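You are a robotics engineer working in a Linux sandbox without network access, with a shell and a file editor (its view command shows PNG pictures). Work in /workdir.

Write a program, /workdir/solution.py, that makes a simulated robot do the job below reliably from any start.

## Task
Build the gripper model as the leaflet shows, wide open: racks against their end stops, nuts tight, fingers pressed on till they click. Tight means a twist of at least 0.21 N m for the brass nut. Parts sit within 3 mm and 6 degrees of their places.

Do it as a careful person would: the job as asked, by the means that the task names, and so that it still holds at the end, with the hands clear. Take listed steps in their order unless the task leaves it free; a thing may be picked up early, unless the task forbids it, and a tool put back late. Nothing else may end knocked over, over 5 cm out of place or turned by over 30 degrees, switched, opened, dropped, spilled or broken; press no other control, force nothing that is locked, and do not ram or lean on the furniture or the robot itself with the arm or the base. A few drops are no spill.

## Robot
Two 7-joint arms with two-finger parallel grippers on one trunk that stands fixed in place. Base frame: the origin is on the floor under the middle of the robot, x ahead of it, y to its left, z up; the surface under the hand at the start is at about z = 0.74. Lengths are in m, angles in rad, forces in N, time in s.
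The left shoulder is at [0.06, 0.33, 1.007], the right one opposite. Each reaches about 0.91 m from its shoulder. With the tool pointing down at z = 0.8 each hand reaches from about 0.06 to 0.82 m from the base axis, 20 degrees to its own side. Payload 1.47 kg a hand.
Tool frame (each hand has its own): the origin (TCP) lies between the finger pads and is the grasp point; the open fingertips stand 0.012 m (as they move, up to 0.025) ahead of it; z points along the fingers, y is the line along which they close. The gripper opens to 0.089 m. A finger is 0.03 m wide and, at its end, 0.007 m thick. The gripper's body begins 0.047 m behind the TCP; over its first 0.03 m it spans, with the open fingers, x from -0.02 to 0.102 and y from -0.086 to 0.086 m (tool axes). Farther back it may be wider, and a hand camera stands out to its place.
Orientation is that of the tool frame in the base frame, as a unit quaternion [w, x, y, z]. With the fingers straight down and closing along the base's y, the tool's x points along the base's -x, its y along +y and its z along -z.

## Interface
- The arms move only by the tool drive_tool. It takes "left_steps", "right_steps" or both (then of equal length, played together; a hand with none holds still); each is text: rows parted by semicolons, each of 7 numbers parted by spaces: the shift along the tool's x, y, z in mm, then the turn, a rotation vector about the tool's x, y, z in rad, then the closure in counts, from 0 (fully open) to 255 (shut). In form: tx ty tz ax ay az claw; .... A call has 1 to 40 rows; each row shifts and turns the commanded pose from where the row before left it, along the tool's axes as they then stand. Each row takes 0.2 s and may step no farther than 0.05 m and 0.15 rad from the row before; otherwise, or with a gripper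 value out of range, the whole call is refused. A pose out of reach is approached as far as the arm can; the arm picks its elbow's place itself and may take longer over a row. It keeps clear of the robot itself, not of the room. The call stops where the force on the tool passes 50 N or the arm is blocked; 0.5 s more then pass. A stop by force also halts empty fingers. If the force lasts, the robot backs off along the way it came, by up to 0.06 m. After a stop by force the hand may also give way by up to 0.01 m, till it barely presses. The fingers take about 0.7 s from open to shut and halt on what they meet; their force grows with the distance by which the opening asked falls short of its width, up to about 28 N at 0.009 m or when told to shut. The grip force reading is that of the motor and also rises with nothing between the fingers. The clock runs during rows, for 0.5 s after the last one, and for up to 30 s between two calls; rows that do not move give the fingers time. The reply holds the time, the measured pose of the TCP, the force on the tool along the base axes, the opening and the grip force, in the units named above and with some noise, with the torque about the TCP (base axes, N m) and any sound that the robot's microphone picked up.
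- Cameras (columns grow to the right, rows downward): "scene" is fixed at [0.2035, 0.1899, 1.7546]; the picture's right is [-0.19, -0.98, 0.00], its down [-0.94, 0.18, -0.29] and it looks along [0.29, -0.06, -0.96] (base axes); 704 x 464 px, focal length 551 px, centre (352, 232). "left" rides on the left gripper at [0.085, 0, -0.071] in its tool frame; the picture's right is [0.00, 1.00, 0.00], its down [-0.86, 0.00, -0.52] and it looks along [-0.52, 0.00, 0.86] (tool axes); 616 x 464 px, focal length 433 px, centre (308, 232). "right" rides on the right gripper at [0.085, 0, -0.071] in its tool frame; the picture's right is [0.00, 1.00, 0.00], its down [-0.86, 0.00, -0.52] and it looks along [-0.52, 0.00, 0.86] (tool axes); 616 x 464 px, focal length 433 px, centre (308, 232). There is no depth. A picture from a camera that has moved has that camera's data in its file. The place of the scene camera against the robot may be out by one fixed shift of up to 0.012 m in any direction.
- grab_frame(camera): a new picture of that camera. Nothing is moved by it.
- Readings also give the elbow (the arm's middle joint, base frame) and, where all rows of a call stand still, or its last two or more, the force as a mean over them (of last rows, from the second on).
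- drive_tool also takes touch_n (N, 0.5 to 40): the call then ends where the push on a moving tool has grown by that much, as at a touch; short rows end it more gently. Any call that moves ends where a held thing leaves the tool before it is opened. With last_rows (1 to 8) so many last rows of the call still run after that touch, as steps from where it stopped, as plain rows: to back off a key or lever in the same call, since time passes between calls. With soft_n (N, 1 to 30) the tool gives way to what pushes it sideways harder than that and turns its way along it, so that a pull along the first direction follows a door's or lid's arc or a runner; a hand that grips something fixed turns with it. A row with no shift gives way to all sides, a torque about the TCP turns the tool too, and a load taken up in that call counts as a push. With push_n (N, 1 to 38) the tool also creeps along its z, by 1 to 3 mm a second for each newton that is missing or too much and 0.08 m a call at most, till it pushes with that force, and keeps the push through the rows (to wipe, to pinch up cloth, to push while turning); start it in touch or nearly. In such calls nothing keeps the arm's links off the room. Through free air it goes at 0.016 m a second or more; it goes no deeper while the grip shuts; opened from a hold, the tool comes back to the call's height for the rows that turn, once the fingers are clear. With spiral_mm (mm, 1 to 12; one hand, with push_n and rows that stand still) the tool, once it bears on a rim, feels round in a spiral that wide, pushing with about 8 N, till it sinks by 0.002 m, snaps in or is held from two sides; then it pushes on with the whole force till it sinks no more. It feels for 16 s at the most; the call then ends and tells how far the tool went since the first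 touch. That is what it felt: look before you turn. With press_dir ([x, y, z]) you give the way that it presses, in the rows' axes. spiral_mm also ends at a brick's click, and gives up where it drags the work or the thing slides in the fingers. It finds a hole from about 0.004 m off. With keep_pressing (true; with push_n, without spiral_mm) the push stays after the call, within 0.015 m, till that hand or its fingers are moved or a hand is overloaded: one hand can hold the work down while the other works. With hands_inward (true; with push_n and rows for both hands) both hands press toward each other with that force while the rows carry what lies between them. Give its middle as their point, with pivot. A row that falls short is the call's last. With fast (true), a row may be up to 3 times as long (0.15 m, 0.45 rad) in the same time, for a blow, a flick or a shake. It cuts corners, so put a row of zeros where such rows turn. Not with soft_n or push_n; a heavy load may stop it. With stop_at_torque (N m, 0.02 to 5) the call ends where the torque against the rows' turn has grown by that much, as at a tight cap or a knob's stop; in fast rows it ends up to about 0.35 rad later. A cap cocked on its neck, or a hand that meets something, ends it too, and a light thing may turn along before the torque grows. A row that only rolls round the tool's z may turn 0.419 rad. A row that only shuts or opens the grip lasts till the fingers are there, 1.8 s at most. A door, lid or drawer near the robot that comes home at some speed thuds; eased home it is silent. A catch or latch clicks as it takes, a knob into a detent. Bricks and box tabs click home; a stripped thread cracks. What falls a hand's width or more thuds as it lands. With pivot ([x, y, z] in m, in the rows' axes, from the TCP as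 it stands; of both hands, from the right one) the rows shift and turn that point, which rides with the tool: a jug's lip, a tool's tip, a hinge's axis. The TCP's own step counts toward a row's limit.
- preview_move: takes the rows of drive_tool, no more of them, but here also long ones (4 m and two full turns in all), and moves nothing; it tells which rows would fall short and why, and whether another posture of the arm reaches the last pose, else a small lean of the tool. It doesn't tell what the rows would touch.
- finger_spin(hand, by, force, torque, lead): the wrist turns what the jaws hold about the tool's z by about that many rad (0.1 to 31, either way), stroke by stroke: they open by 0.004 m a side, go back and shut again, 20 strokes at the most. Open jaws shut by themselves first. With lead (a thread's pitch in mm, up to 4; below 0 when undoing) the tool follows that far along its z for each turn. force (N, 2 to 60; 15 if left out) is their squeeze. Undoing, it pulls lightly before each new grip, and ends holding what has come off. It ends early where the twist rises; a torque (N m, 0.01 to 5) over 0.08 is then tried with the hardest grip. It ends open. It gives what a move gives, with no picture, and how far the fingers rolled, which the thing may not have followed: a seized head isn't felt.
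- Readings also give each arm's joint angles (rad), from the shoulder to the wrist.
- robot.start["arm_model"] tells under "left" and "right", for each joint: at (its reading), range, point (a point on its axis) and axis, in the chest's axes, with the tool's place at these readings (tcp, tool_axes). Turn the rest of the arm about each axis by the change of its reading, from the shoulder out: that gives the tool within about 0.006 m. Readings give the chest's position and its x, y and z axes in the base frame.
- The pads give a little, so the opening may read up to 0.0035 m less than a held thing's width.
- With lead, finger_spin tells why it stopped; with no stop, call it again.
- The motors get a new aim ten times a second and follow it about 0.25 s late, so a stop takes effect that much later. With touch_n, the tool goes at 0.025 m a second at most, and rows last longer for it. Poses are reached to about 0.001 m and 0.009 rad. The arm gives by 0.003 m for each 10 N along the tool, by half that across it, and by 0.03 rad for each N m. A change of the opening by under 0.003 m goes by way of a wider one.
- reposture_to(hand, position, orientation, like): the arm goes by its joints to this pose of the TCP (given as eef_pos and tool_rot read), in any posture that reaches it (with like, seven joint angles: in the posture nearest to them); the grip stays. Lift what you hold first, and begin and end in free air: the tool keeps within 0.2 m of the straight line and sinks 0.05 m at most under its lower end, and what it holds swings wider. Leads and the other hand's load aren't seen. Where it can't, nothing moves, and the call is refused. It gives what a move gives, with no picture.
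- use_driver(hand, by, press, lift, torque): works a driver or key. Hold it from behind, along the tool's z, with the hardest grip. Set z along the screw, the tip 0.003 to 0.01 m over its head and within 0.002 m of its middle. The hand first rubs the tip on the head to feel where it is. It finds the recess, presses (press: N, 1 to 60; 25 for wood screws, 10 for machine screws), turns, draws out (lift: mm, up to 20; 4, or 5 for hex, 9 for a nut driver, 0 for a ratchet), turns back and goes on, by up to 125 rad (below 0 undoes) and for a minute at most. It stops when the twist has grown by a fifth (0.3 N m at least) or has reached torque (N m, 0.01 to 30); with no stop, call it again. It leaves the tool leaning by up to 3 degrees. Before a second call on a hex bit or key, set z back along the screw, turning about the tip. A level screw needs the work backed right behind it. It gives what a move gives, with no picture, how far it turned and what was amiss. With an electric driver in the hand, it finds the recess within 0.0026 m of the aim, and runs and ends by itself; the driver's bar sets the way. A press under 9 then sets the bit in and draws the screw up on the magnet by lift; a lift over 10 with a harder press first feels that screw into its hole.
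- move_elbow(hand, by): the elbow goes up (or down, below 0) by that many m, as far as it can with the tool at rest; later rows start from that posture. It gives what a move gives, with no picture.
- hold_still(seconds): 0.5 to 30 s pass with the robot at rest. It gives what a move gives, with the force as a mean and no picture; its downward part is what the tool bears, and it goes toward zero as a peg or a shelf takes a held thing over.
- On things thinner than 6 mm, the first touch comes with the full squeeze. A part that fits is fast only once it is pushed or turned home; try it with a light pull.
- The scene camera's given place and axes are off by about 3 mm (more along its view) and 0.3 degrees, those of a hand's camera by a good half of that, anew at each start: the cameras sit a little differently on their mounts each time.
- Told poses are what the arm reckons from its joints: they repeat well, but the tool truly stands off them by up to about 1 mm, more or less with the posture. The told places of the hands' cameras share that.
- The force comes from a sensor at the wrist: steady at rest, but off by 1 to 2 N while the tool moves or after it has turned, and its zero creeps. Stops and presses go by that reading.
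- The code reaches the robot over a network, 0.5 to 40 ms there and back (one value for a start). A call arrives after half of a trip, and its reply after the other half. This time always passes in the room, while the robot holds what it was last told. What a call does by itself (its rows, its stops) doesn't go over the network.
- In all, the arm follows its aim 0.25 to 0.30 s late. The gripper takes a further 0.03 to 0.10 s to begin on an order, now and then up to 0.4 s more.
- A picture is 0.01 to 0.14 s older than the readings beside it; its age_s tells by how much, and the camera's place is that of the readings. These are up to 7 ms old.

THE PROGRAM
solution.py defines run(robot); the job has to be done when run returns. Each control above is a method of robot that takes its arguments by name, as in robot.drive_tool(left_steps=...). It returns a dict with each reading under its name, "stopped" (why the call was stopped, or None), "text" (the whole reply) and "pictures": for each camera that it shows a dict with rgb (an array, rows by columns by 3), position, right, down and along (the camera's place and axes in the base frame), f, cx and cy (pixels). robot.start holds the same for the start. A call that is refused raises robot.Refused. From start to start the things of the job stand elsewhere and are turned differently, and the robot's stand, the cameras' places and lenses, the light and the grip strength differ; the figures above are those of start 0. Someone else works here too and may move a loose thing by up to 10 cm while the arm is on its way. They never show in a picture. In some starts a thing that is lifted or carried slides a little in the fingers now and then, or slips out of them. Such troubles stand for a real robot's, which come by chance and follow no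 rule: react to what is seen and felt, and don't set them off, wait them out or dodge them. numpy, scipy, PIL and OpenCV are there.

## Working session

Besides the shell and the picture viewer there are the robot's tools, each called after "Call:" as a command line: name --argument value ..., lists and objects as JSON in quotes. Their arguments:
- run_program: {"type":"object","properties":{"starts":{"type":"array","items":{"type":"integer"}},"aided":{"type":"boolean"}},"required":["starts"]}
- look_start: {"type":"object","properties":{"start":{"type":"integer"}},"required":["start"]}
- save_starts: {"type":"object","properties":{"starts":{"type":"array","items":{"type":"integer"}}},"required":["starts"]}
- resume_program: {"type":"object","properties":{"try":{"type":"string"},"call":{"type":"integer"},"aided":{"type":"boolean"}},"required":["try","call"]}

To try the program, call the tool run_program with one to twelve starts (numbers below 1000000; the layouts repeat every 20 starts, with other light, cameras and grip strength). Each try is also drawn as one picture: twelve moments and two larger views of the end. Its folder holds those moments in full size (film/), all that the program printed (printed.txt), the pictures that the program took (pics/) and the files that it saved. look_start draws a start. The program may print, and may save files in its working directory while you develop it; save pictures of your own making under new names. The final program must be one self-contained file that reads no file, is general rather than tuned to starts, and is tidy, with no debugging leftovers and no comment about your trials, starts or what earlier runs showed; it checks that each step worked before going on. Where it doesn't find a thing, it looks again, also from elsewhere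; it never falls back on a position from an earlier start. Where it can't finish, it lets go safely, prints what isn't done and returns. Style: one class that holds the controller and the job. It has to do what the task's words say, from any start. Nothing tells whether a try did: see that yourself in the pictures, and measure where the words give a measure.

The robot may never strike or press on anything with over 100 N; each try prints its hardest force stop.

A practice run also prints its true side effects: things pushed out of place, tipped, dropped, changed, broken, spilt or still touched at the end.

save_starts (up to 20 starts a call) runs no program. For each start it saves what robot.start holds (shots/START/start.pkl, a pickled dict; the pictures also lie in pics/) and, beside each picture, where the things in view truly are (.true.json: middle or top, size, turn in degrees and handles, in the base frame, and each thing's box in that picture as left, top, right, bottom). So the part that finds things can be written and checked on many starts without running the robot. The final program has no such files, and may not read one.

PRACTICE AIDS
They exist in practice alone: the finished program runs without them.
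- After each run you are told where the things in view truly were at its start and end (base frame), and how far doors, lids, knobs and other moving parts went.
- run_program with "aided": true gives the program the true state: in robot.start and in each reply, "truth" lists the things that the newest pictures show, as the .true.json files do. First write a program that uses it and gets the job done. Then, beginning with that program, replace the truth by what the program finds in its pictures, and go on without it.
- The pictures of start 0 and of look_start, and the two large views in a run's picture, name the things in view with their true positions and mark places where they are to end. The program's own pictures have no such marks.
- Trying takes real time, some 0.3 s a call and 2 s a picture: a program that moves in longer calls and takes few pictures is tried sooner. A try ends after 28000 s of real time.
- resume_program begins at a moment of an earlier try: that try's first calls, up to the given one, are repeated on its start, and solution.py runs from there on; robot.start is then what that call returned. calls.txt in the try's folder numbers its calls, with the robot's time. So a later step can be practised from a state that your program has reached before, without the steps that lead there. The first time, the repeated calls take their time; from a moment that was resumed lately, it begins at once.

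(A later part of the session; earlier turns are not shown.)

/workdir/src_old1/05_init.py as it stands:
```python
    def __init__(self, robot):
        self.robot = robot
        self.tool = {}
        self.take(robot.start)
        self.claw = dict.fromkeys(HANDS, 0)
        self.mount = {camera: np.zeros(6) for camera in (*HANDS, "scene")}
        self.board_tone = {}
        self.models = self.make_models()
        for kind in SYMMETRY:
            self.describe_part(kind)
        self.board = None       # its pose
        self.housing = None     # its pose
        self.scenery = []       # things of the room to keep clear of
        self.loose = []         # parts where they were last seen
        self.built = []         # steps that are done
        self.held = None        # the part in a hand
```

```bash
cd /workdir && cat src/00_head.py src/05_init.py src/10_geom.py src/20_models.py
```

```text
"""Builds the rack-and-pinion gripper model from its kit.

Parts are found by fitting the edges of their models to the hand cameras'
pictures, stood upright where they lie otherwise, and fitted in the order of
the leaflet.  Lengths are in mm, angles in degrees unless they are rotation
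vectors, and poses are 4 x 4 matrices in the base frame.
"""
from itertools import islice, product
from types import SimpleNamespace as Record

import cv2
import numpy as np
from scipy.spatial import ConvexHull
from scipy.spatial.transform import Rotation

HANDS = ("left", "right")
SIDE = {"left": 1, "right": -1}
OTHER = {"left": "right", "right": "left"}
DOWN = np.diag([-1.0, 1.0, -1.0])       # tool axes with the fingers straight down
FULL_OPEN = 88.9
CAMERA_AT = np.array([85.0, 0.0, -70.5])
CAMERA_LOOKS = np.array([-0.517, 0.0, 0.856])
PLUMB_VIEW = 31.0                       # pitch of the tool at which its camera looks straight down
TABLE_Z = 740.0
BOARD_Z = 752.0
UP = np.array([0.0, 0.0, 1.0])
STUD_Y = 43.6
RELEASE = 7.0                           # how much the fingers open to leave a part
SEATED = 3.2                            # a part that comes this near to its seat has caught on nothing
PITCH = 1.25                            # of the studs' thread
TIGHT = 0.3                             # N m

SURVEY_SHIFTS = ((0, 0), (-30, 60), (30, -60), (-45, -30))
CALIBRATION_VIEWS = ((180, 31, 280), (250, 10, 200), (95, 10, 200), (0, 0, 170), (-15, -20, 230))
SLOT_SHADE = 0.8                        # a pad's slot is darker than this share of the face round it
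PLAN_X, PLAN_Y, CELL = (100, 900), (-700, 700), 2     # extent and grain of a plan of the table
UNDECIDED = 0.3                         # value of a colour's map where a view tells nothing

COLOUR = {"housing": "dark", "ring": "pale", "pinion": "brass", "bar": "pale", "rack": "pale",
          "cover": "blue", "nut": "brass", "finger": "orange", "pad": "dark"}

# Per part: how often it repeats round its upright axis, and whether it may be turned over.
SYMMETRY = {"ring": (12, True), "pinion": (12, False), "bar": (2, True), "rack": (1, False),
            "cover": (2, True), "nut": (12, False), "finger": (1, False), "pad": (2, False)}

# Pairs of faces to hold a part by: their middle, the turn of a frame whose y runs from one to
# the other, their distance, and their half sizes along that frame's x and z.
PINCHES = {
    "ring": [((0, 0, 4), (0, 0, yaw), 22, 1, 4) for yaw in range(0, 180, 30)],
    "pinion": [pinch for yaw in range(0, 180, 30) for pinch in (
        ((0, 0, 12), (0, 0, yaw), 16, 1, 4), ((0, 0, 4), (0, 0, yaw + 15), 40.4, 1, 3.6))],
    "bar": [((0, 0, 8), (0, 0, 0), 20, 55, 8), ((0, 0, 8), (90, 0, 0), 16, 55, 10)],
    "rack": [((0, 0, 21), (0, 0, 90), 18, 10, 5), ((0, 0, 21), (0, 0, 0), 20, 9, 5)],
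    "cover": [((0, 0, 4), (0, 0, 0), 48, 54, 4)],
    "nut": [((0, 0, 10), (0, 0, yaw + 15), 29, 3.8, 5) for yaw in range(0, 180, 30)],
    "finger": [((-3, 0, 8), (0, 0, 0), 22, 18, 8), ((15, 0, 22), (0, 0, 0), 22, 6, 11),
               ((0, 0, 8), (0, 0, 90), 42, 11, 8)],
    "pad": [((0, 0, 11), (0, 0, 90), 14, 11, 11), ((0, 0, 11), (0, 0, 0), 22, 7, 11)],
}
# Sideways places of the fingers on a short face and on a long one.
SHIFTS = {False: (0, -6, 6, -12, 12), True: (0, -18, 18, -36, 36, -50, 50)}


class GripperBuilder:
    """Controls the robot and does the job."""

    def __init__(self, robot):
        self.robot = robot
        self.tool = {}
        self.clicked = False
        self.take(robot.start)
        self.claw = dict.fromkeys(HANDS, 0)
        self.mount = {camera: np.zeros(6) for camera in HANDS}
        self.jaw_offsets = {hand: [] for hand in HANDS}
        self.board_tone = {}
        self.models = self.make_models()
        for kind in SYMMETRY:
            self.describe_part(kind)
        self.board = self.housing = self.leaflet = None     # their poses
        self.front_edge = -300  # of the table, from the board's middle
        self.clutter = []       # unknown things to keep clear of
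        self.loose = []         # parts where they were last seen
        self.decoys = []        # things that a close look showed not to be the part they seemed
        self.searches = 0
        self.to_do, self.built = self.steps(), []
        self.held = None        # the part in a hand

    # ------------------------------------------------------------------ geometry

    @staticmethod
    def pose(at=(0, 0, 0), axes=None):
        pose = np.eye(4)
        pose[:3, 3] = at
        if axes is not None:
            pose[:3, :3] = axes
        return pose

    @staticmethod
    def rot(x=0.0, y=0.0, z=0.0):
        return Rotation.from_rotvec(np.radians([x, y, z])).as_matrix()

    @staticmethod
    def rotvec(axes):
        return Rotation.from_matrix(axes[:3, :3]).as_rotvec()

    @staticmethod
    def apply(pose, points):
        return np.asarray(points) @ pose[:3, :3].T + pose[:3, 3]

    @staticmethod
    def unit(vector):
        return vector / (np.linalg.norm(vector, axis=-1, keepdims=True) + 1e-12)

    @staticmethod
    def angle(a, b):
        return np.degrees(np.arctan2(np.linalg.norm(np.cross(a, b)), np.dot(a, b)))

    def offset(self, a, b):
        """The distance and the angle between two poses."""
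        between = np.linalg.inv(a) @ b
        return np.linalg.norm(between[:3, 3]), np.degrees(np.linalg.norm(self.rotvec(between)))

    def turned(self, x=0.0, y=0.0, z=0.0):
        return self.pose(axes=self.rot(x, y, z))

    def raised(self, pose, height):
        return self.pose((0, 0, height)) @ pose

    def nudged(self, pose, step):
        """The pose shifted by step[:3] and turned about its own origin by step[3:]."""
        return self.pose(pose[:3, 3] + step[:3], Rotation.from_rotvec(step[3:]).as_matrix() @ pose[:3, :3])

    def swing(self, a, b):
        """The shortest rotation that takes direction a to direction b."""
        axis = np.cross(a, b) + 1e-9 * np.cross(a, (0.6, 0.8, 0))
        return self.rot(*(axis / np.linalg.norm(axis) * self.angle(a, b)))

    @staticmethod
    def box(x0, x1, y0, y1, z0, z1):
        return np.array(list(product((x0, x1), (y0, y1), (z0, z1))), float)

    @staticmethod
    def loft(x, *levels):
        """Rectangular sections (z, half length, half width) centred on (x, 0)."""
        return np.array([(x + a * dx, b * dy, z) for z, dx, dy in levels for a in (-1, 1) for b in (-1, 1)], float)

    @staticmethod
    def lathe(x, y, sides, *levels):
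        """Round sections (z, radius) centred on (x, y)."""
        turn = np.arange(sides) * 2 * np.pi / sides
        return np.array([(x + r * np.cos(a), y + r * np.sin(a), z) for z, r in levels for a in turn])

    @staticmethod
    def faces(corners):
        """The face planes (normal, offset) of a convex solid; inside is negative."""
        planes = ConvexHull(corners).equations
        return planes[np.unique(planes.round(3) + 0.0, axis=0, return_index=True)[1]]

    @staticmethod
    def placed(solids, pose):
        back = np.linalg.inv(pose)
        return [planes @ back for planes in solids]

    @staticmethod
    def distance(points, planes):
        """How far points lie outside a convex solid, at the least."""
        return (points @ planes[:, :3].T + planes[:, 3]).max(-1)

    @staticmethod
    def hidden(points, eye, solids, grown=-0.15):
        """Which points are hidden from the eye by one of the solids."""
        result = np.zeros(len(points), bool)
        for planes in solids:
            near = (points @ planes[:, :3].T + planes[:, 3] - grown).astype(np.float32)
            far = (eye @ planes[:, :3].T + planes[:, 3] - grown).astype(np.float32)
            cross = near / (near - far + 1e-9)
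            enter = np.where(near > 0, np.where(far > 0, 2, cross), 0).max(1)
            leave = np.where((near <= 0) & (far > 0), cross, 1).min(1)
            result |= enter < leave
        return result

    # -------------------------------------------------------------------- models

    def model(self, solids, holes=(), slots=(), gap=2.0):
        """Samples the edges of a union of convex solids.

        Holes are (x, y, z, radius, facing) and slots (x, half length, half width, z, facing).
        """
        planes = [self.faces(solid) for solid in solids]
        rows = []

        def line(a, b, first, second):
            length = np.linalg.norm(b - a)
            count = max(1, round(length / gap))
            return [[*a + (b - a) * (k + 0.5) / count, *(b - a) / length, *first, *second, length / count]
                    for k in range(count)]

        for solid in solids:
            hull = ConvexHull(solid)
            for i, neighbours in enumerate(hull.neighbors):
                for j in neighbours[neighbours > i]:
                    first, second = hull.equations[[i, j], :3]
                    if first @ second < 0.9995:
                        rows += line(*solid[np.intersect1d(hull.simplices[i], hull.simplices[j])], first, second)
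        edges = np.array(rows)
        buried = []
        for a, b in ((1, -0.5), (-0.5, 1), (1, 1)):
            beside = edges[:, :3] + 0.2 * (a * edges[:, 6:9] + b * edges[:, 9:12])
            buried.append(np.any([self.distance(beside, solid) < 0 for solid in planes], axis=0))
        rows = list(edges[~(buried[0] | buried[1]) | (buried[2] & (buried[0] != buried[1]))])
        outer = len(rows)
        rims = [(self.lathe(x, y, max(12, round(6.3 * r / gap)), (z, r)), up) for x, y, z, r, up in holes]
        rims += [(self.loft(x, (z, dx, dy))[[0, 1, 3, 2]], up) for x, dx, dy, z, up in slots]
        for rim, up in rims:
            for a, b in zip(rim, np.roll(rim, 1, 0)):
                rows += line(a, b, (0, 0, up), (0, 0, up))
        edges = np.array(rows)
        rounded = (edges[:, 6:9] * edges[:, 9:12]).sum(1) > 0.87
        rounded[outer:] = False
        corners = np.vstack(solids)
        corners = corners[ConvexHull(corners).vertices]
        low, high = corners.min(0), corners.max(0)
        volumes = [ConvexHull(solid).volume for solid in solids]
        return Record(solids=solids, planes=planes, corners=corners, low=low, high=high,
                      middle=(low + high) / 2, size=(high - low).max(),
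                      weight_at=np.average([solid.mean(0) for solid in solids], axis=0, weights=volumes),
                      points=edges[:, :3], tangents=edges[:, 3:6], sides=(edges[:, 6:9], edges[:, 9:12]),
                      lengths=edges[:, 12], rounded=rounded)

    def make_models(self):
        """The kit's parts, each upright with its origin on its underside; the housing's is on its deck."""
        box, loft, lathe = self.box, self.loft, self.lathe

        def pin(x, y, radius, height):
            return lathe(x, y, 16, (0, radius), (height - 1.3, radius), (height, radius - 1))

        def bores(height, *spots):
            return [(x, 0, z, radius, up) for x, radius in spots for z, up in ((0, -1), (height, 1))]

        half = [box(63, 69.1, -32.9, 32.9, 0, 9.8), box(23.3, 56.2, -14.3, -11.7, 0, 4.8),
                pin(0, STUD_Y, 4, 32.2), pin(40, STUD_Y, 3, 11.3), pin(-40, STUD_Y, 3, 11.3)]
        housing = [box(-85, 85, -66, 66, -46, -36), box(-70, 70, -53.6, 53.6, -26.5, 0), pin(0, 0, 4, 22.5)]
        housing += half + [solid * (-1, -1, 1) for solid in half]
        cog = np.array([(r, side * w, z) for side in (-1, 1) for r, w, z in (
            (13.6, 2.1, 0), (17.5, 2.3, 0), (20.85, 0.85, 0), (13.6, 2.1, 5.6), (17.5, 2.3, 5.6),
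            (20.85, 0.85, 5.6), (13.6, 0.3, 8), (20.4, 0.3, 8))])
        pinion = [lathe(0, 0, 24, (0, 14.4), (8, 14.4)), lathe(0, 0, 24, (8, 8.1), (16.1, 8.1))]
        pinion += [cog @ self.rot(z=30 * k).T for k in range(12)]
        tooth = np.array([(side * w, y, z) for side in (-1, 1) for w, y in ((3.45, -22), (1.25, -15))
                          for z in (2, 15.8)])
        rack = [box(-8.9, 8.9, -10, 10, 0, 25.6), box(-8.9, 8.9, -22, -10, 0, 15.8), box(-8.9, 88.5, -32.7, -22, 0, 15.8),
                loft(0, (25.6, 4.6, 6), (34, 4.6, 6), (35.6, 3.2, 4.7))]
        rack += [tooth + (19.9 + 9.425 * k, 0, 0) for k in range(8)]
        finger = [box(-21, 21, -11, 11, 0, 16), box(9, 21, -11, 11, 16, 34),
                  loft(15, (34, 3, 7), (48.6, 3, 7), (50.1, 1.9, 5.8))]
        nut = [lathe(0, 0, 12, (5, 15.1), (15.1, 15.1)), lathe(0, 0, 24, (0, 8.6), (5, 8.6))]
        pad = [box(-6.9, 6.9, -10.9, 10.9, 0, 16.8), box(-6, 6, -10, 10, 16, 18), box(-6.9, 6.9, -10.9, 10.9, 17.4, 21.9)]
        return {
            "housing": self.model(housing, [(x, 0, -35.3, 4.2, 1) for x in (-77, 77)], gap=3),
            "board": self.model([box(-150, 150, -320, 320, -12, 0)], gap=4),
            "leaflet": self.model([np.array([(x, y, z) for x, z in ((0, 0), (140, 268), (200, 0))
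                                             for y in (-210, 210)], float)], gap=8),
            "ring": self.model([lathe(0, 0, 24, (0, 11.1), (8, 11.1))], bores(8, (0, 4.4))),
            "pinion": self.model(pinion, bores(16.1, (0, 4.3))),
            "bar": self.model([box(-55.1, 55.1, -10, 10, 0, 16.1)], bores(16.1, (0, 4.7), (-40, 3.6), (40, 3.6))),
            "rack": self.model(rack),
            "cover": self.model([box(-54, 54, -24, 24, 0, 8)], bores(8, (0, 8.8), (-STUD_Y, 4.7), (STUD_Y, 4.7))),
            "nut": self.model(nut, bores(15.1, (0, 4.4))),
            "finger": self.model(finger, slots=[(-11, 4.75, 6.25, 0, -1)]),
            "pad": self.model(pad, slots=[(0, 3, 7.1, 0, -1)]),
        }

    def describe_part(self, kind):
        """Adds a part's symmetries, the ways that it can lie and the ways to hold it to its model."""
        model = self.models[kind]
        folds, reversible = SYMMETRY[kind]
        model.symmetries = [self.turned(x=flip) @ self.turned(z=360 * k / folds)
                            for flip in (0, 180)[:1 + reversible] for k in range(folds)]
        model.rests = []
        for plane in self.faces(model.corners):
            axes = self.swing(-plane[:3], UP)
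            corners = (model.corners - model.weight_at) @ axes.T
            base = corners[corners[:, 2] < corners[:, 2].min() + 0.3, :2]
            if ConvexHull(base).equations[:, 2].max() < -1:
                model.rests.append(axes)
        step = 8 if model.size > 60 else 15
        model.attitudes = self.distinct(model, [[self.rot(z=yaw) @ axes for yaw in range(0, 360, step)]
                                                for axes in model.rests], 0.7 * step)
        grips = [self.pinch_grips(model, *pinch) for pinch in PINCHES[kind]]
        model.grips = [grip for some in grips for grip in some]

    @staticmethod
    def distinct(model, groups, least):
        """Those attitudes of a part, in their groups, that differ by at least an angle from all before them."""
        symmetries = np.array(model.symmetries)[:, :3, :3]
        kept, copies = [[] for _ in groups], np.zeros((0, 9))
        for group, attitudes in zip(kept, groups):
            for axes in attitudes:
                if (copies @ axes.ravel() < 1 + 2 * np.cos(np.radians(least))).all():
                    group.append(axes)
                    copies = np.vstack([copies, (axes @ symmetries).reshape(-1, 9)])
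        return [group for group in kept if group]

    def assembly(self):
        """The housing with the parts built onto it, as one model in the housing's frame."""
        members = [(self.models["housing"], np.eye(4))] + [(self.models[step.kind], step.seat) for step in self.built]
        solids = [self.apply(at, solid) for model, at in members for solid in model.solids]
        corners = np.vstack([self.apply(at, model.corners) for model, at in members])

        def turned(vectors):
            return np.vstack([vectors(model) @ at[:3, :3].T for model, at in members])

        return Record(solids=solids, corners=corners, low=corners.min(0), high=corners.max(0),
                      planes=[planes for model, at in members for planes in self.placed(model.planes, at)],
                      points=np.vstack([self.apply(at, model.points) for model, at in members]),
                      tangents=turned(lambda model: model.tangents),
                      sides=(turned(lambda model: model.sides[0]), turned(lambda model: model.sides[1])),
                      lengths=np.hstack([model.lengths for model, _ in members]),
                      rounded=np.hstack([model.rounded for model, _ in members]))

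    def pinch_grips(self, model, centre, turn, width, half_length, half_height):
        """The firm grips on a pair of opposite faces, each with the tool's pose in the part's frame."""
        frame = self.pose(centre, self.rot(*turn))
        face = np.array(list(product(np.linspace(-1, 1, 15) * half_length, [0], np.linspace(-1, 1, 9) * half_height)))
        face = self.apply(frame, face)
        tip, grips = self.fingertip(width), []
        for lean, flip in product(range(0, 360, 15), (0, 180)):
            leaned = frame @ self.turned(y=lean) @ self.turned(z=flip)
            for shift, depth in product(SHIFTS[half_length > 25], (-4, -1, 2.5, 5, 8)):
                pose = leaned @ self.pose((shift, 0, depth - tip))
                local = (face - pose[:3, 3]) @ pose[:3, :3]
                covered = (np.abs(local[:, 0]) < 14) & (local[:, 2] < tip - 0.5) & (local[:, 2] > tip - 35)
                if covered.sum() < 4:
                    continue
                spread = np.linalg.norm(face[covered].std(0))
                lever = np.linalg.norm(face[covered].mean(0) - model.weight_at)
                if spread > 1.5:
                    grips.append(Record(pose=pose, width=width, centred=shift == 0,
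                                        cost=12 / spread + lever / 15 + abs(shift) / 12))
        return grips

    @staticmethod
    def fingertip(opening):
        """How far the fingertips stand ahead of the TCP."""
        return np.sqrt(55 ** 2 - (opening / 2 - 9) ** 2) - 30

    def hand_solids(self, opening):
        """The two fingers (three solids each), the gripper's body, its camera and the wrist, in the tool's frame."""
        tip, inner = self.fingertip(opening), opening / 2
        shapes = (((0, 12, 7), (3, 15, 7), (40, 15, 7)), ((13, 11, 15), (42, 11, 15)),
                  ((40, 15, 15), (54, 15, 34), (75, 15, 45)))
        fingers = [np.array([(a * half, side * (inner + y), tip - back) for back, half, thick in levels
                             for a in (-1, 1) for y in (0, thick)]) for side in (-1, 1) for levels in shapes]
        return fingers + [self.loft(0, (-47, 24, 52), (-75, 38, 54), (-85, 52, 54), (-215, 52, 52)),
                          self.box(30, 102, -16, 16, -100, -60), self.lathe(0, 0, 8, (-215, 120), (-310, 120))]

    def hand_model(self, opening):
        opening = int(min(opening, FULL_OPEN))
        if opening not in self.models:
            self.models[opening] = self.model(self.hand_solids(opening), gap=5)
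        return self.models[opening]
```

```bash
cd /workdir && cat src/30_motion.py src/40_vision.py
```

```text
    # -------------------------------------------------------------------- motion

    def take(self, reply):
        """Keeps the readings of a reply and returns why its call stopped, if it did."""
        self.reading = reply
        self.clicked |= "snap" in reply.get("text", "")
        for hand in HANDS:
            w, x, y, z = reply[hand + "_tool_rot"]
            axes = Rotation.from_quat([x, y, z, w]).as_matrix()
            self.tool[hand] = self.pose(np.array(reply[hand + "_eef_pos"]) * 1000, axes)
        return reply.get("stopped")

    def width(self, hand):
        return self.reading[hand + "_width"] * 1000

    def force(self, hand):
        return np.array(self.reading[hand + "_wrist_force"])

    def pointing(self, heading, pitch=0.0):
        """Tool axes; at heading 0 the camera is on the robot's side of the fingers."""
        return self.rot(z=heading) @ self.rot(y=pitch) @ DOWN

    def view_pose(self, point, heading, pitch, distance):
        """The tool pose at which the camera looks at a point from a distance."""
        axes = self.pointing(heading, pitch)
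        return self.pose(point - axes @ (CAMERA_AT + distance * CAMERA_LOOKS), axes)

    def twist(self, hand, pose):
        """Splits a tool pose into a lean and a heading, and tells the wrist's winding there."""
        lean = self.swing(-UP, pose[:3, 2])
        flat = lean.T @ pose[:3, :3] @ DOWN
        heading = np.degrees(np.arctan2(flat[1, 0], flat[0, 0]))
        bearing = np.degrees(np.arctan2(pose[1, 3] - 330 * SIDE[hand], pose[0, 3] - 60))
        return self.rotvec(lean), heading, (SIDE[hand] * (heading - bearing) + 30) % 360 - 30

    def strain(self, hand, pose):
        """How awkward a pose is for the arm: a wrist near its limits, or fingers that point back."""
        lean, _, winding = self.twist(hand, pose)
        outward = self.unit(pose[:2, 3] - (60, 330 * SIDE[hand]))
        return (abs(winding - 140) / 140) ** 4 + 2 * max(0, -pose[:2, 2] @ outward) + np.linalg.norm(lean)

    def leg(self, hand, start, end, winding, pace):
        """Poses along a straight line, turning the way that the wrist can follow."""
        lean0, heading0, wound0 = self.twist(hand, start)
        lean1, heading1, wound1 = self.twist(hand, end)
        wound0 += 360 * round((winding - wound0) / 360)
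        for other in (wound1 - 360, wound1 + 360):
            if -45 < other < 345 and abs(other - wound0) < abs(wound1 - wound0):
                wound1 = other
        turn = heading1 - heading0
        turn += 360 * round((SIDE[hand] * (wound1 - wound0) - turn) / 360)
        shift = end[:3, 3] - start[:3, 3]
        sweep = np.hypot(np.radians(turn), np.linalg.norm(lean1 - lean0))
        count = int(np.ceil(max(np.linalg.norm(shift) / pace, sweep / (max(pace, 40) / 320), 1)))
        poses = []
        for part in np.arange(1, count + 1) / count:
            lean = Rotation.from_rotvec(lean0 + part * (lean1 - lean0)).as_matrix()
            poses.append(self.pose(start[:3, 3] + part * shift, lean @ self.pointing(heading0 + part * turn)))
        return poses, wound1

    def path(self, hand, stations, pace=40.0):
        """The poses from the tool's through the stations, at most pace apart."""
        poses = [self.tool[hand]]
        winding = 180 + np.degrees(self.reading[hand + "_joint angles"][6])
        for station in stations:
            more, winding = self.leg(hand, poses[-1], station, winding, pace)
            poses += more
        return poses

    def rows(self, hand, poses):
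        steps = [np.linalg.inv(before) @ after for before, after in zip(poses, poses[1:])]
        rows = [[f"{value:.5f}" for value in (*step[:3, 3], *self.rotvec(step))] for step in steps]
        return {hand + "_steps": "; ".join(" ".join(row + [str(self.claw[hand])]) for row in rows)}

    def reaches(self, hand, stations):
        """Whether the arm can follow a path through the stations."""
        try:
            reply = self.robot.preview_move(**self.rows(hand, self.path(hand, stations, 220)))
        except self.robot.Refused:
            return False
        return "fall short" not in reply["text"]

    def drive(self, hand, poses, **options):
        """Drives from the first pose through the others and returns why it stopped, if it did."""
        for first in range(0, len(poses) - 1, 40):
            stop = self.take(self.robot.drive_tool(**self.rows(hand, poses[first:first + 41]), **options))
            if stop:
                return stop
        return None

    def stay(self, hand, rows=1, **options):
        return self.drive(hand, [self.tool[hand]] * (rows + 1), **options)

    def feel(self, hand, goal, force, pace=3.0):
        """Moves slowly toward a pose and tells whether a touch ended the move."""
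        return bool(self.drive(hand, self.path(hand, [goal], pace), touch_n=force))

    def move(self, hand, *stations, pace=40.0, within=3.0):
        """Moves through free air and comes to rest at the last station."""
        goal = stations[-1]
        for _ in range(3):
            stop = self.drive(hand, self.path(hand, stations, pace) + [goal])
            if stop:
                raise RuntimeError(f"the {hand} hand was {stop}")
            miss = max(self.offset(goal, self.tool[hand]))
            if miss < within:
                return
            stations = [goal]
        if miss > 3:
            raise RuntimeError(f"the {hand} hand fell short of its goal")

    def set_opening(self, hand, opening):
        self.claw[hand] = int(np.clip(round(255 * (1 - opening / FULL_OPEN)), 0, 255))
        self.stay(hand)

    # -------------------------------------------------------------------- vision

    def look(self, camera):
        return self.make_view(self.robot.grab_frame(camera=camera)["pictures"][camera], camera)

    def make_view(self, picture, camera):
        """Prepares a picture for edge fitting."""
        red, green, blue = cv2.split(cv2.GaussianBlur(picture["rgb"].astype(np.float32), (0, 0), 0.8))
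        grey = (red + green + blue) / 3
        channels = cv2.merge([grey, 0.8 * (red - blue), 0.8 * green - 0.4 * (red + blue)])
        gain = 1 / np.sqrt(cv2.GaussianBlur(grey, (0, 0), 4) + 8)[..., None]
        dx, dy = (cv2.Sobel(channels, cv2.CV_32F, *order) * gain for order in ((1, 0), (0, 1)))
        tensor = cv2.merge([(dx * dx).sum(2), (dx * dy).sum(2), (dy * dy).sum(2)])
        axes = Rotation.from_matrix(np.array([picture["right"], picture["down"], picture["along"]]).T).as_matrix()
        view = Record(rgb=picture["rgb"], tensor=tensor, camera=camera, focal=picture["f"],
                      centre=np.array([picture["cx"], picture["cy"]]) - 0.5,
                      told=self.pose(np.array(picture["position"]) * 1000, axes),
                      faint=1 + 2.5 * np.sqrt(np.median(tensor[::3, ::3, 0] + tensor[::3, ::3, 2])),
                      tool=self.tool[camera])
        self.remount(view)
        fingers = self.hand_solids(self.width(camera))[:6]
        view.fingers = self.placed([self.faces(solid) for solid in fingers], view.tool)
        view.of_fingers = self.silhouette(view, fingers, view.tool, 4)
        return view

    def remount(self, view):
        view.pose = view.told @ self.nudged(np.eye(4), self.mount[view.camera])

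    @staticmethod
    def project(view, points):
        local = (points - view.pose[:3, 3]) @ view.pose[:3, :3]
        return local[..., :2] / np.maximum(local[..., 2:], 1) * view.focal + view.centre

    def visible(self, model, pose, view, cover=()):
        """The indices of the model's edge samples that the view shows."""
        eye = (view.pose[:3, 3] - pose[:3, 3]) @ pose[:3, :3]
        first, second = (((eye - model.points) * side).sum(1) > 0 for side in model.sides)
        index = np.nonzero(np.where(model.rounded, first != second, first | second))[0]
        if len(model.planes) > 1:
            index = index[~self.hidden(model.points[index], eye, model.planes)]
        points = self.apply(pose, model.points[index])
        pixels = self.project(view, points)
        inside = ((pixels > 4) & (pixels < np.array(view.rgb.shape[1::-1]) - 5)).all(1)
        return index[inside & ~self.hidden(points, view.pose[:3, 3], [*view.fingers, *cover], 0.8)]

    def match_edges(self, model, pose, view, index, reach):
        """Looks across each edge sample, up to reach pixels away, for the picture's edge."""
        points = self.apply(pose, model.points[index])
        pixels = self.project(view, points)
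        along = self.project(view, points + 0.1 * model.tangents[index] @ pose[:3, :3].T) - pixels
        lengths = 10 * np.linalg.norm(along, axis=1) * model.lengths[index]
        across = self.unit(along[:, ::-1] * (-1, 1))
        step = max(0.5, reach / 8)
        offsets = np.arange(-8, 9) * step
        grid = (pixels[:, None] + across[:, None] * offsets[:, None]).astype(np.float32)
        xx, xy, yy = cv2.split(cv2.remap(view.tensor, grid[..., 0], grid[..., 1], cv2.INTER_LINEAR))
        nx, ny = across[:, :1], across[:, 1:]
        edge = np.sqrt(np.maximum(3 * (xx * nx * nx + 2 * xy * nx * ny + yy * ny * ny) - 2 * (xx + yy), 0))
        before, here, after = edge[:, :-2], edge[:, 1:-1], edge[:, 2:]
        strength = here ** 2 / (here ** 2 + view.faint ** 2) * ((here >= before) & (here > after))
        merit = strength * np.exp(-0.5 * (offsets[1:-1] / (0.6 * reach)) ** 2) * np.sqrt(here)
        best = np.arange(len(index)), merit.argmax(1)
        bend = before[best] - 2 * here[best] + after[best] - 1e-6
        misses = offsets[1:-1][best[1]] + step * np.clip(0.5 * (before[best] - after[best]) / bend, -0.5, 0.5)
        local = (points - view.pose[:3, 3]) @ view.pose[:3, :3]
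        slope = np.c_[across, -(across * local[:, :2]).sum(1) / local[:, 2]] * (view.focal / local[:, 2:])
        pull = slope @ view.pose[:3, :3].T
        found = strength[best] * lengths
        return Record(misses=misses, length=lengths.sum(), hit=(found * np.exp(-0.5 * (misses / 0.8) ** 2)).sum(),
                      weights=found / ((0.35 * reach) ** 2 + misses ** 2) / 4,
                      by_part=np.c_[pull, np.cross(points - pose[:3, 3], pull)],
                      by_camera=-np.c_[slope, np.cross(local, slope)])

    def fit(self, model, pose, views, slack=(10, 10, 10, 15, 15, 15), frame=np.eye(3), cover=(),
            reaches=(10, 8, 6, 4, 3, 2, 2)):
        """Fits a model's pose to the views and returns it with the share of its edges that were found.

        The slack says how far the guess may be out, along and about the axes of the frame.
        """
        guess = pose
        axes = np.kron(np.eye(2), frame[:3, :3])
        prior = axes @ np.diag(1 / np.r_[slack[:3], np.radians(slack[3:])] ** 2) @ axes.T
        for count, reach in enumerate(reaches):
            if count % 3 == 0:
                shown = [(view, self.visible(model, pose, view, cover)) for view in views]
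            normal = prior.copy()
            right = -prior @ np.r_[pose[:3, 3] - guess[:3, 3], self.rotvec(pose[:3, :3] @ guess[:3, :3].T)]
            matches = [self.match_edges(model, pose, view, index, reach) for view, index in shown if len(index)]
            for match in matches:
                normal += match.by_part.T @ (match.by_part * match.weights[:, None])
                right += match.by_part.T @ (match.weights * match.misses)
            pose = self.nudged(pose, np.linalg.solve(normal, right))
        return pose, sum(match.hit for match in matches) / (20 + sum(match.length for match in matches))

    def calibrate(self, hand, views):
        """Fits the housing's place on the board together with the mount of the camera that sees it."""
        model, pose = self.models["housing"], self.housing
        prior = 1 / np.array([100, 100, 1e-3, 1, 1, 1, 2, 2, 2, 0.004, 0.004, 0.004]) ** 2
        for reach in (18, 14, 10, 8, 6, 4, 3, 2, 2, 2):
            normal, right = np.diag(prior), -prior * np.r_[np.zeros(6), self.mount[hand]]
            for view in views:
                match = self.match_edges(model, pose, view, self.visible(model, pose, view), reach)
                slopes = np.hstack([match.by_part, match.by_camera])
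                normal += slopes.T @ (slopes * match.weights[:, None])
                right += slopes.T @ (match.weights * match.misses)
            step = np.linalg.solve(normal, right)
            pose = self.nudged(pose, step[:6])
            pose[2, 3] += BOARD_Z - self.apply(pose, self.loft(0, (-46, 70, 55)))[:, 2].max()
            self.mount[hand] += step[6:]
            for view in views:
                self.remount(view)
        self.housing = pose
        self.say("calibrated", hand, self.desc(pose), self.mount[hand] * (1, 1, 1, 57, 57, 57), [round(float(self.fit(model, pose, [v], (.001,) * 6, reaches=(2,))[1]), 2) for v in views])  # dbg
```

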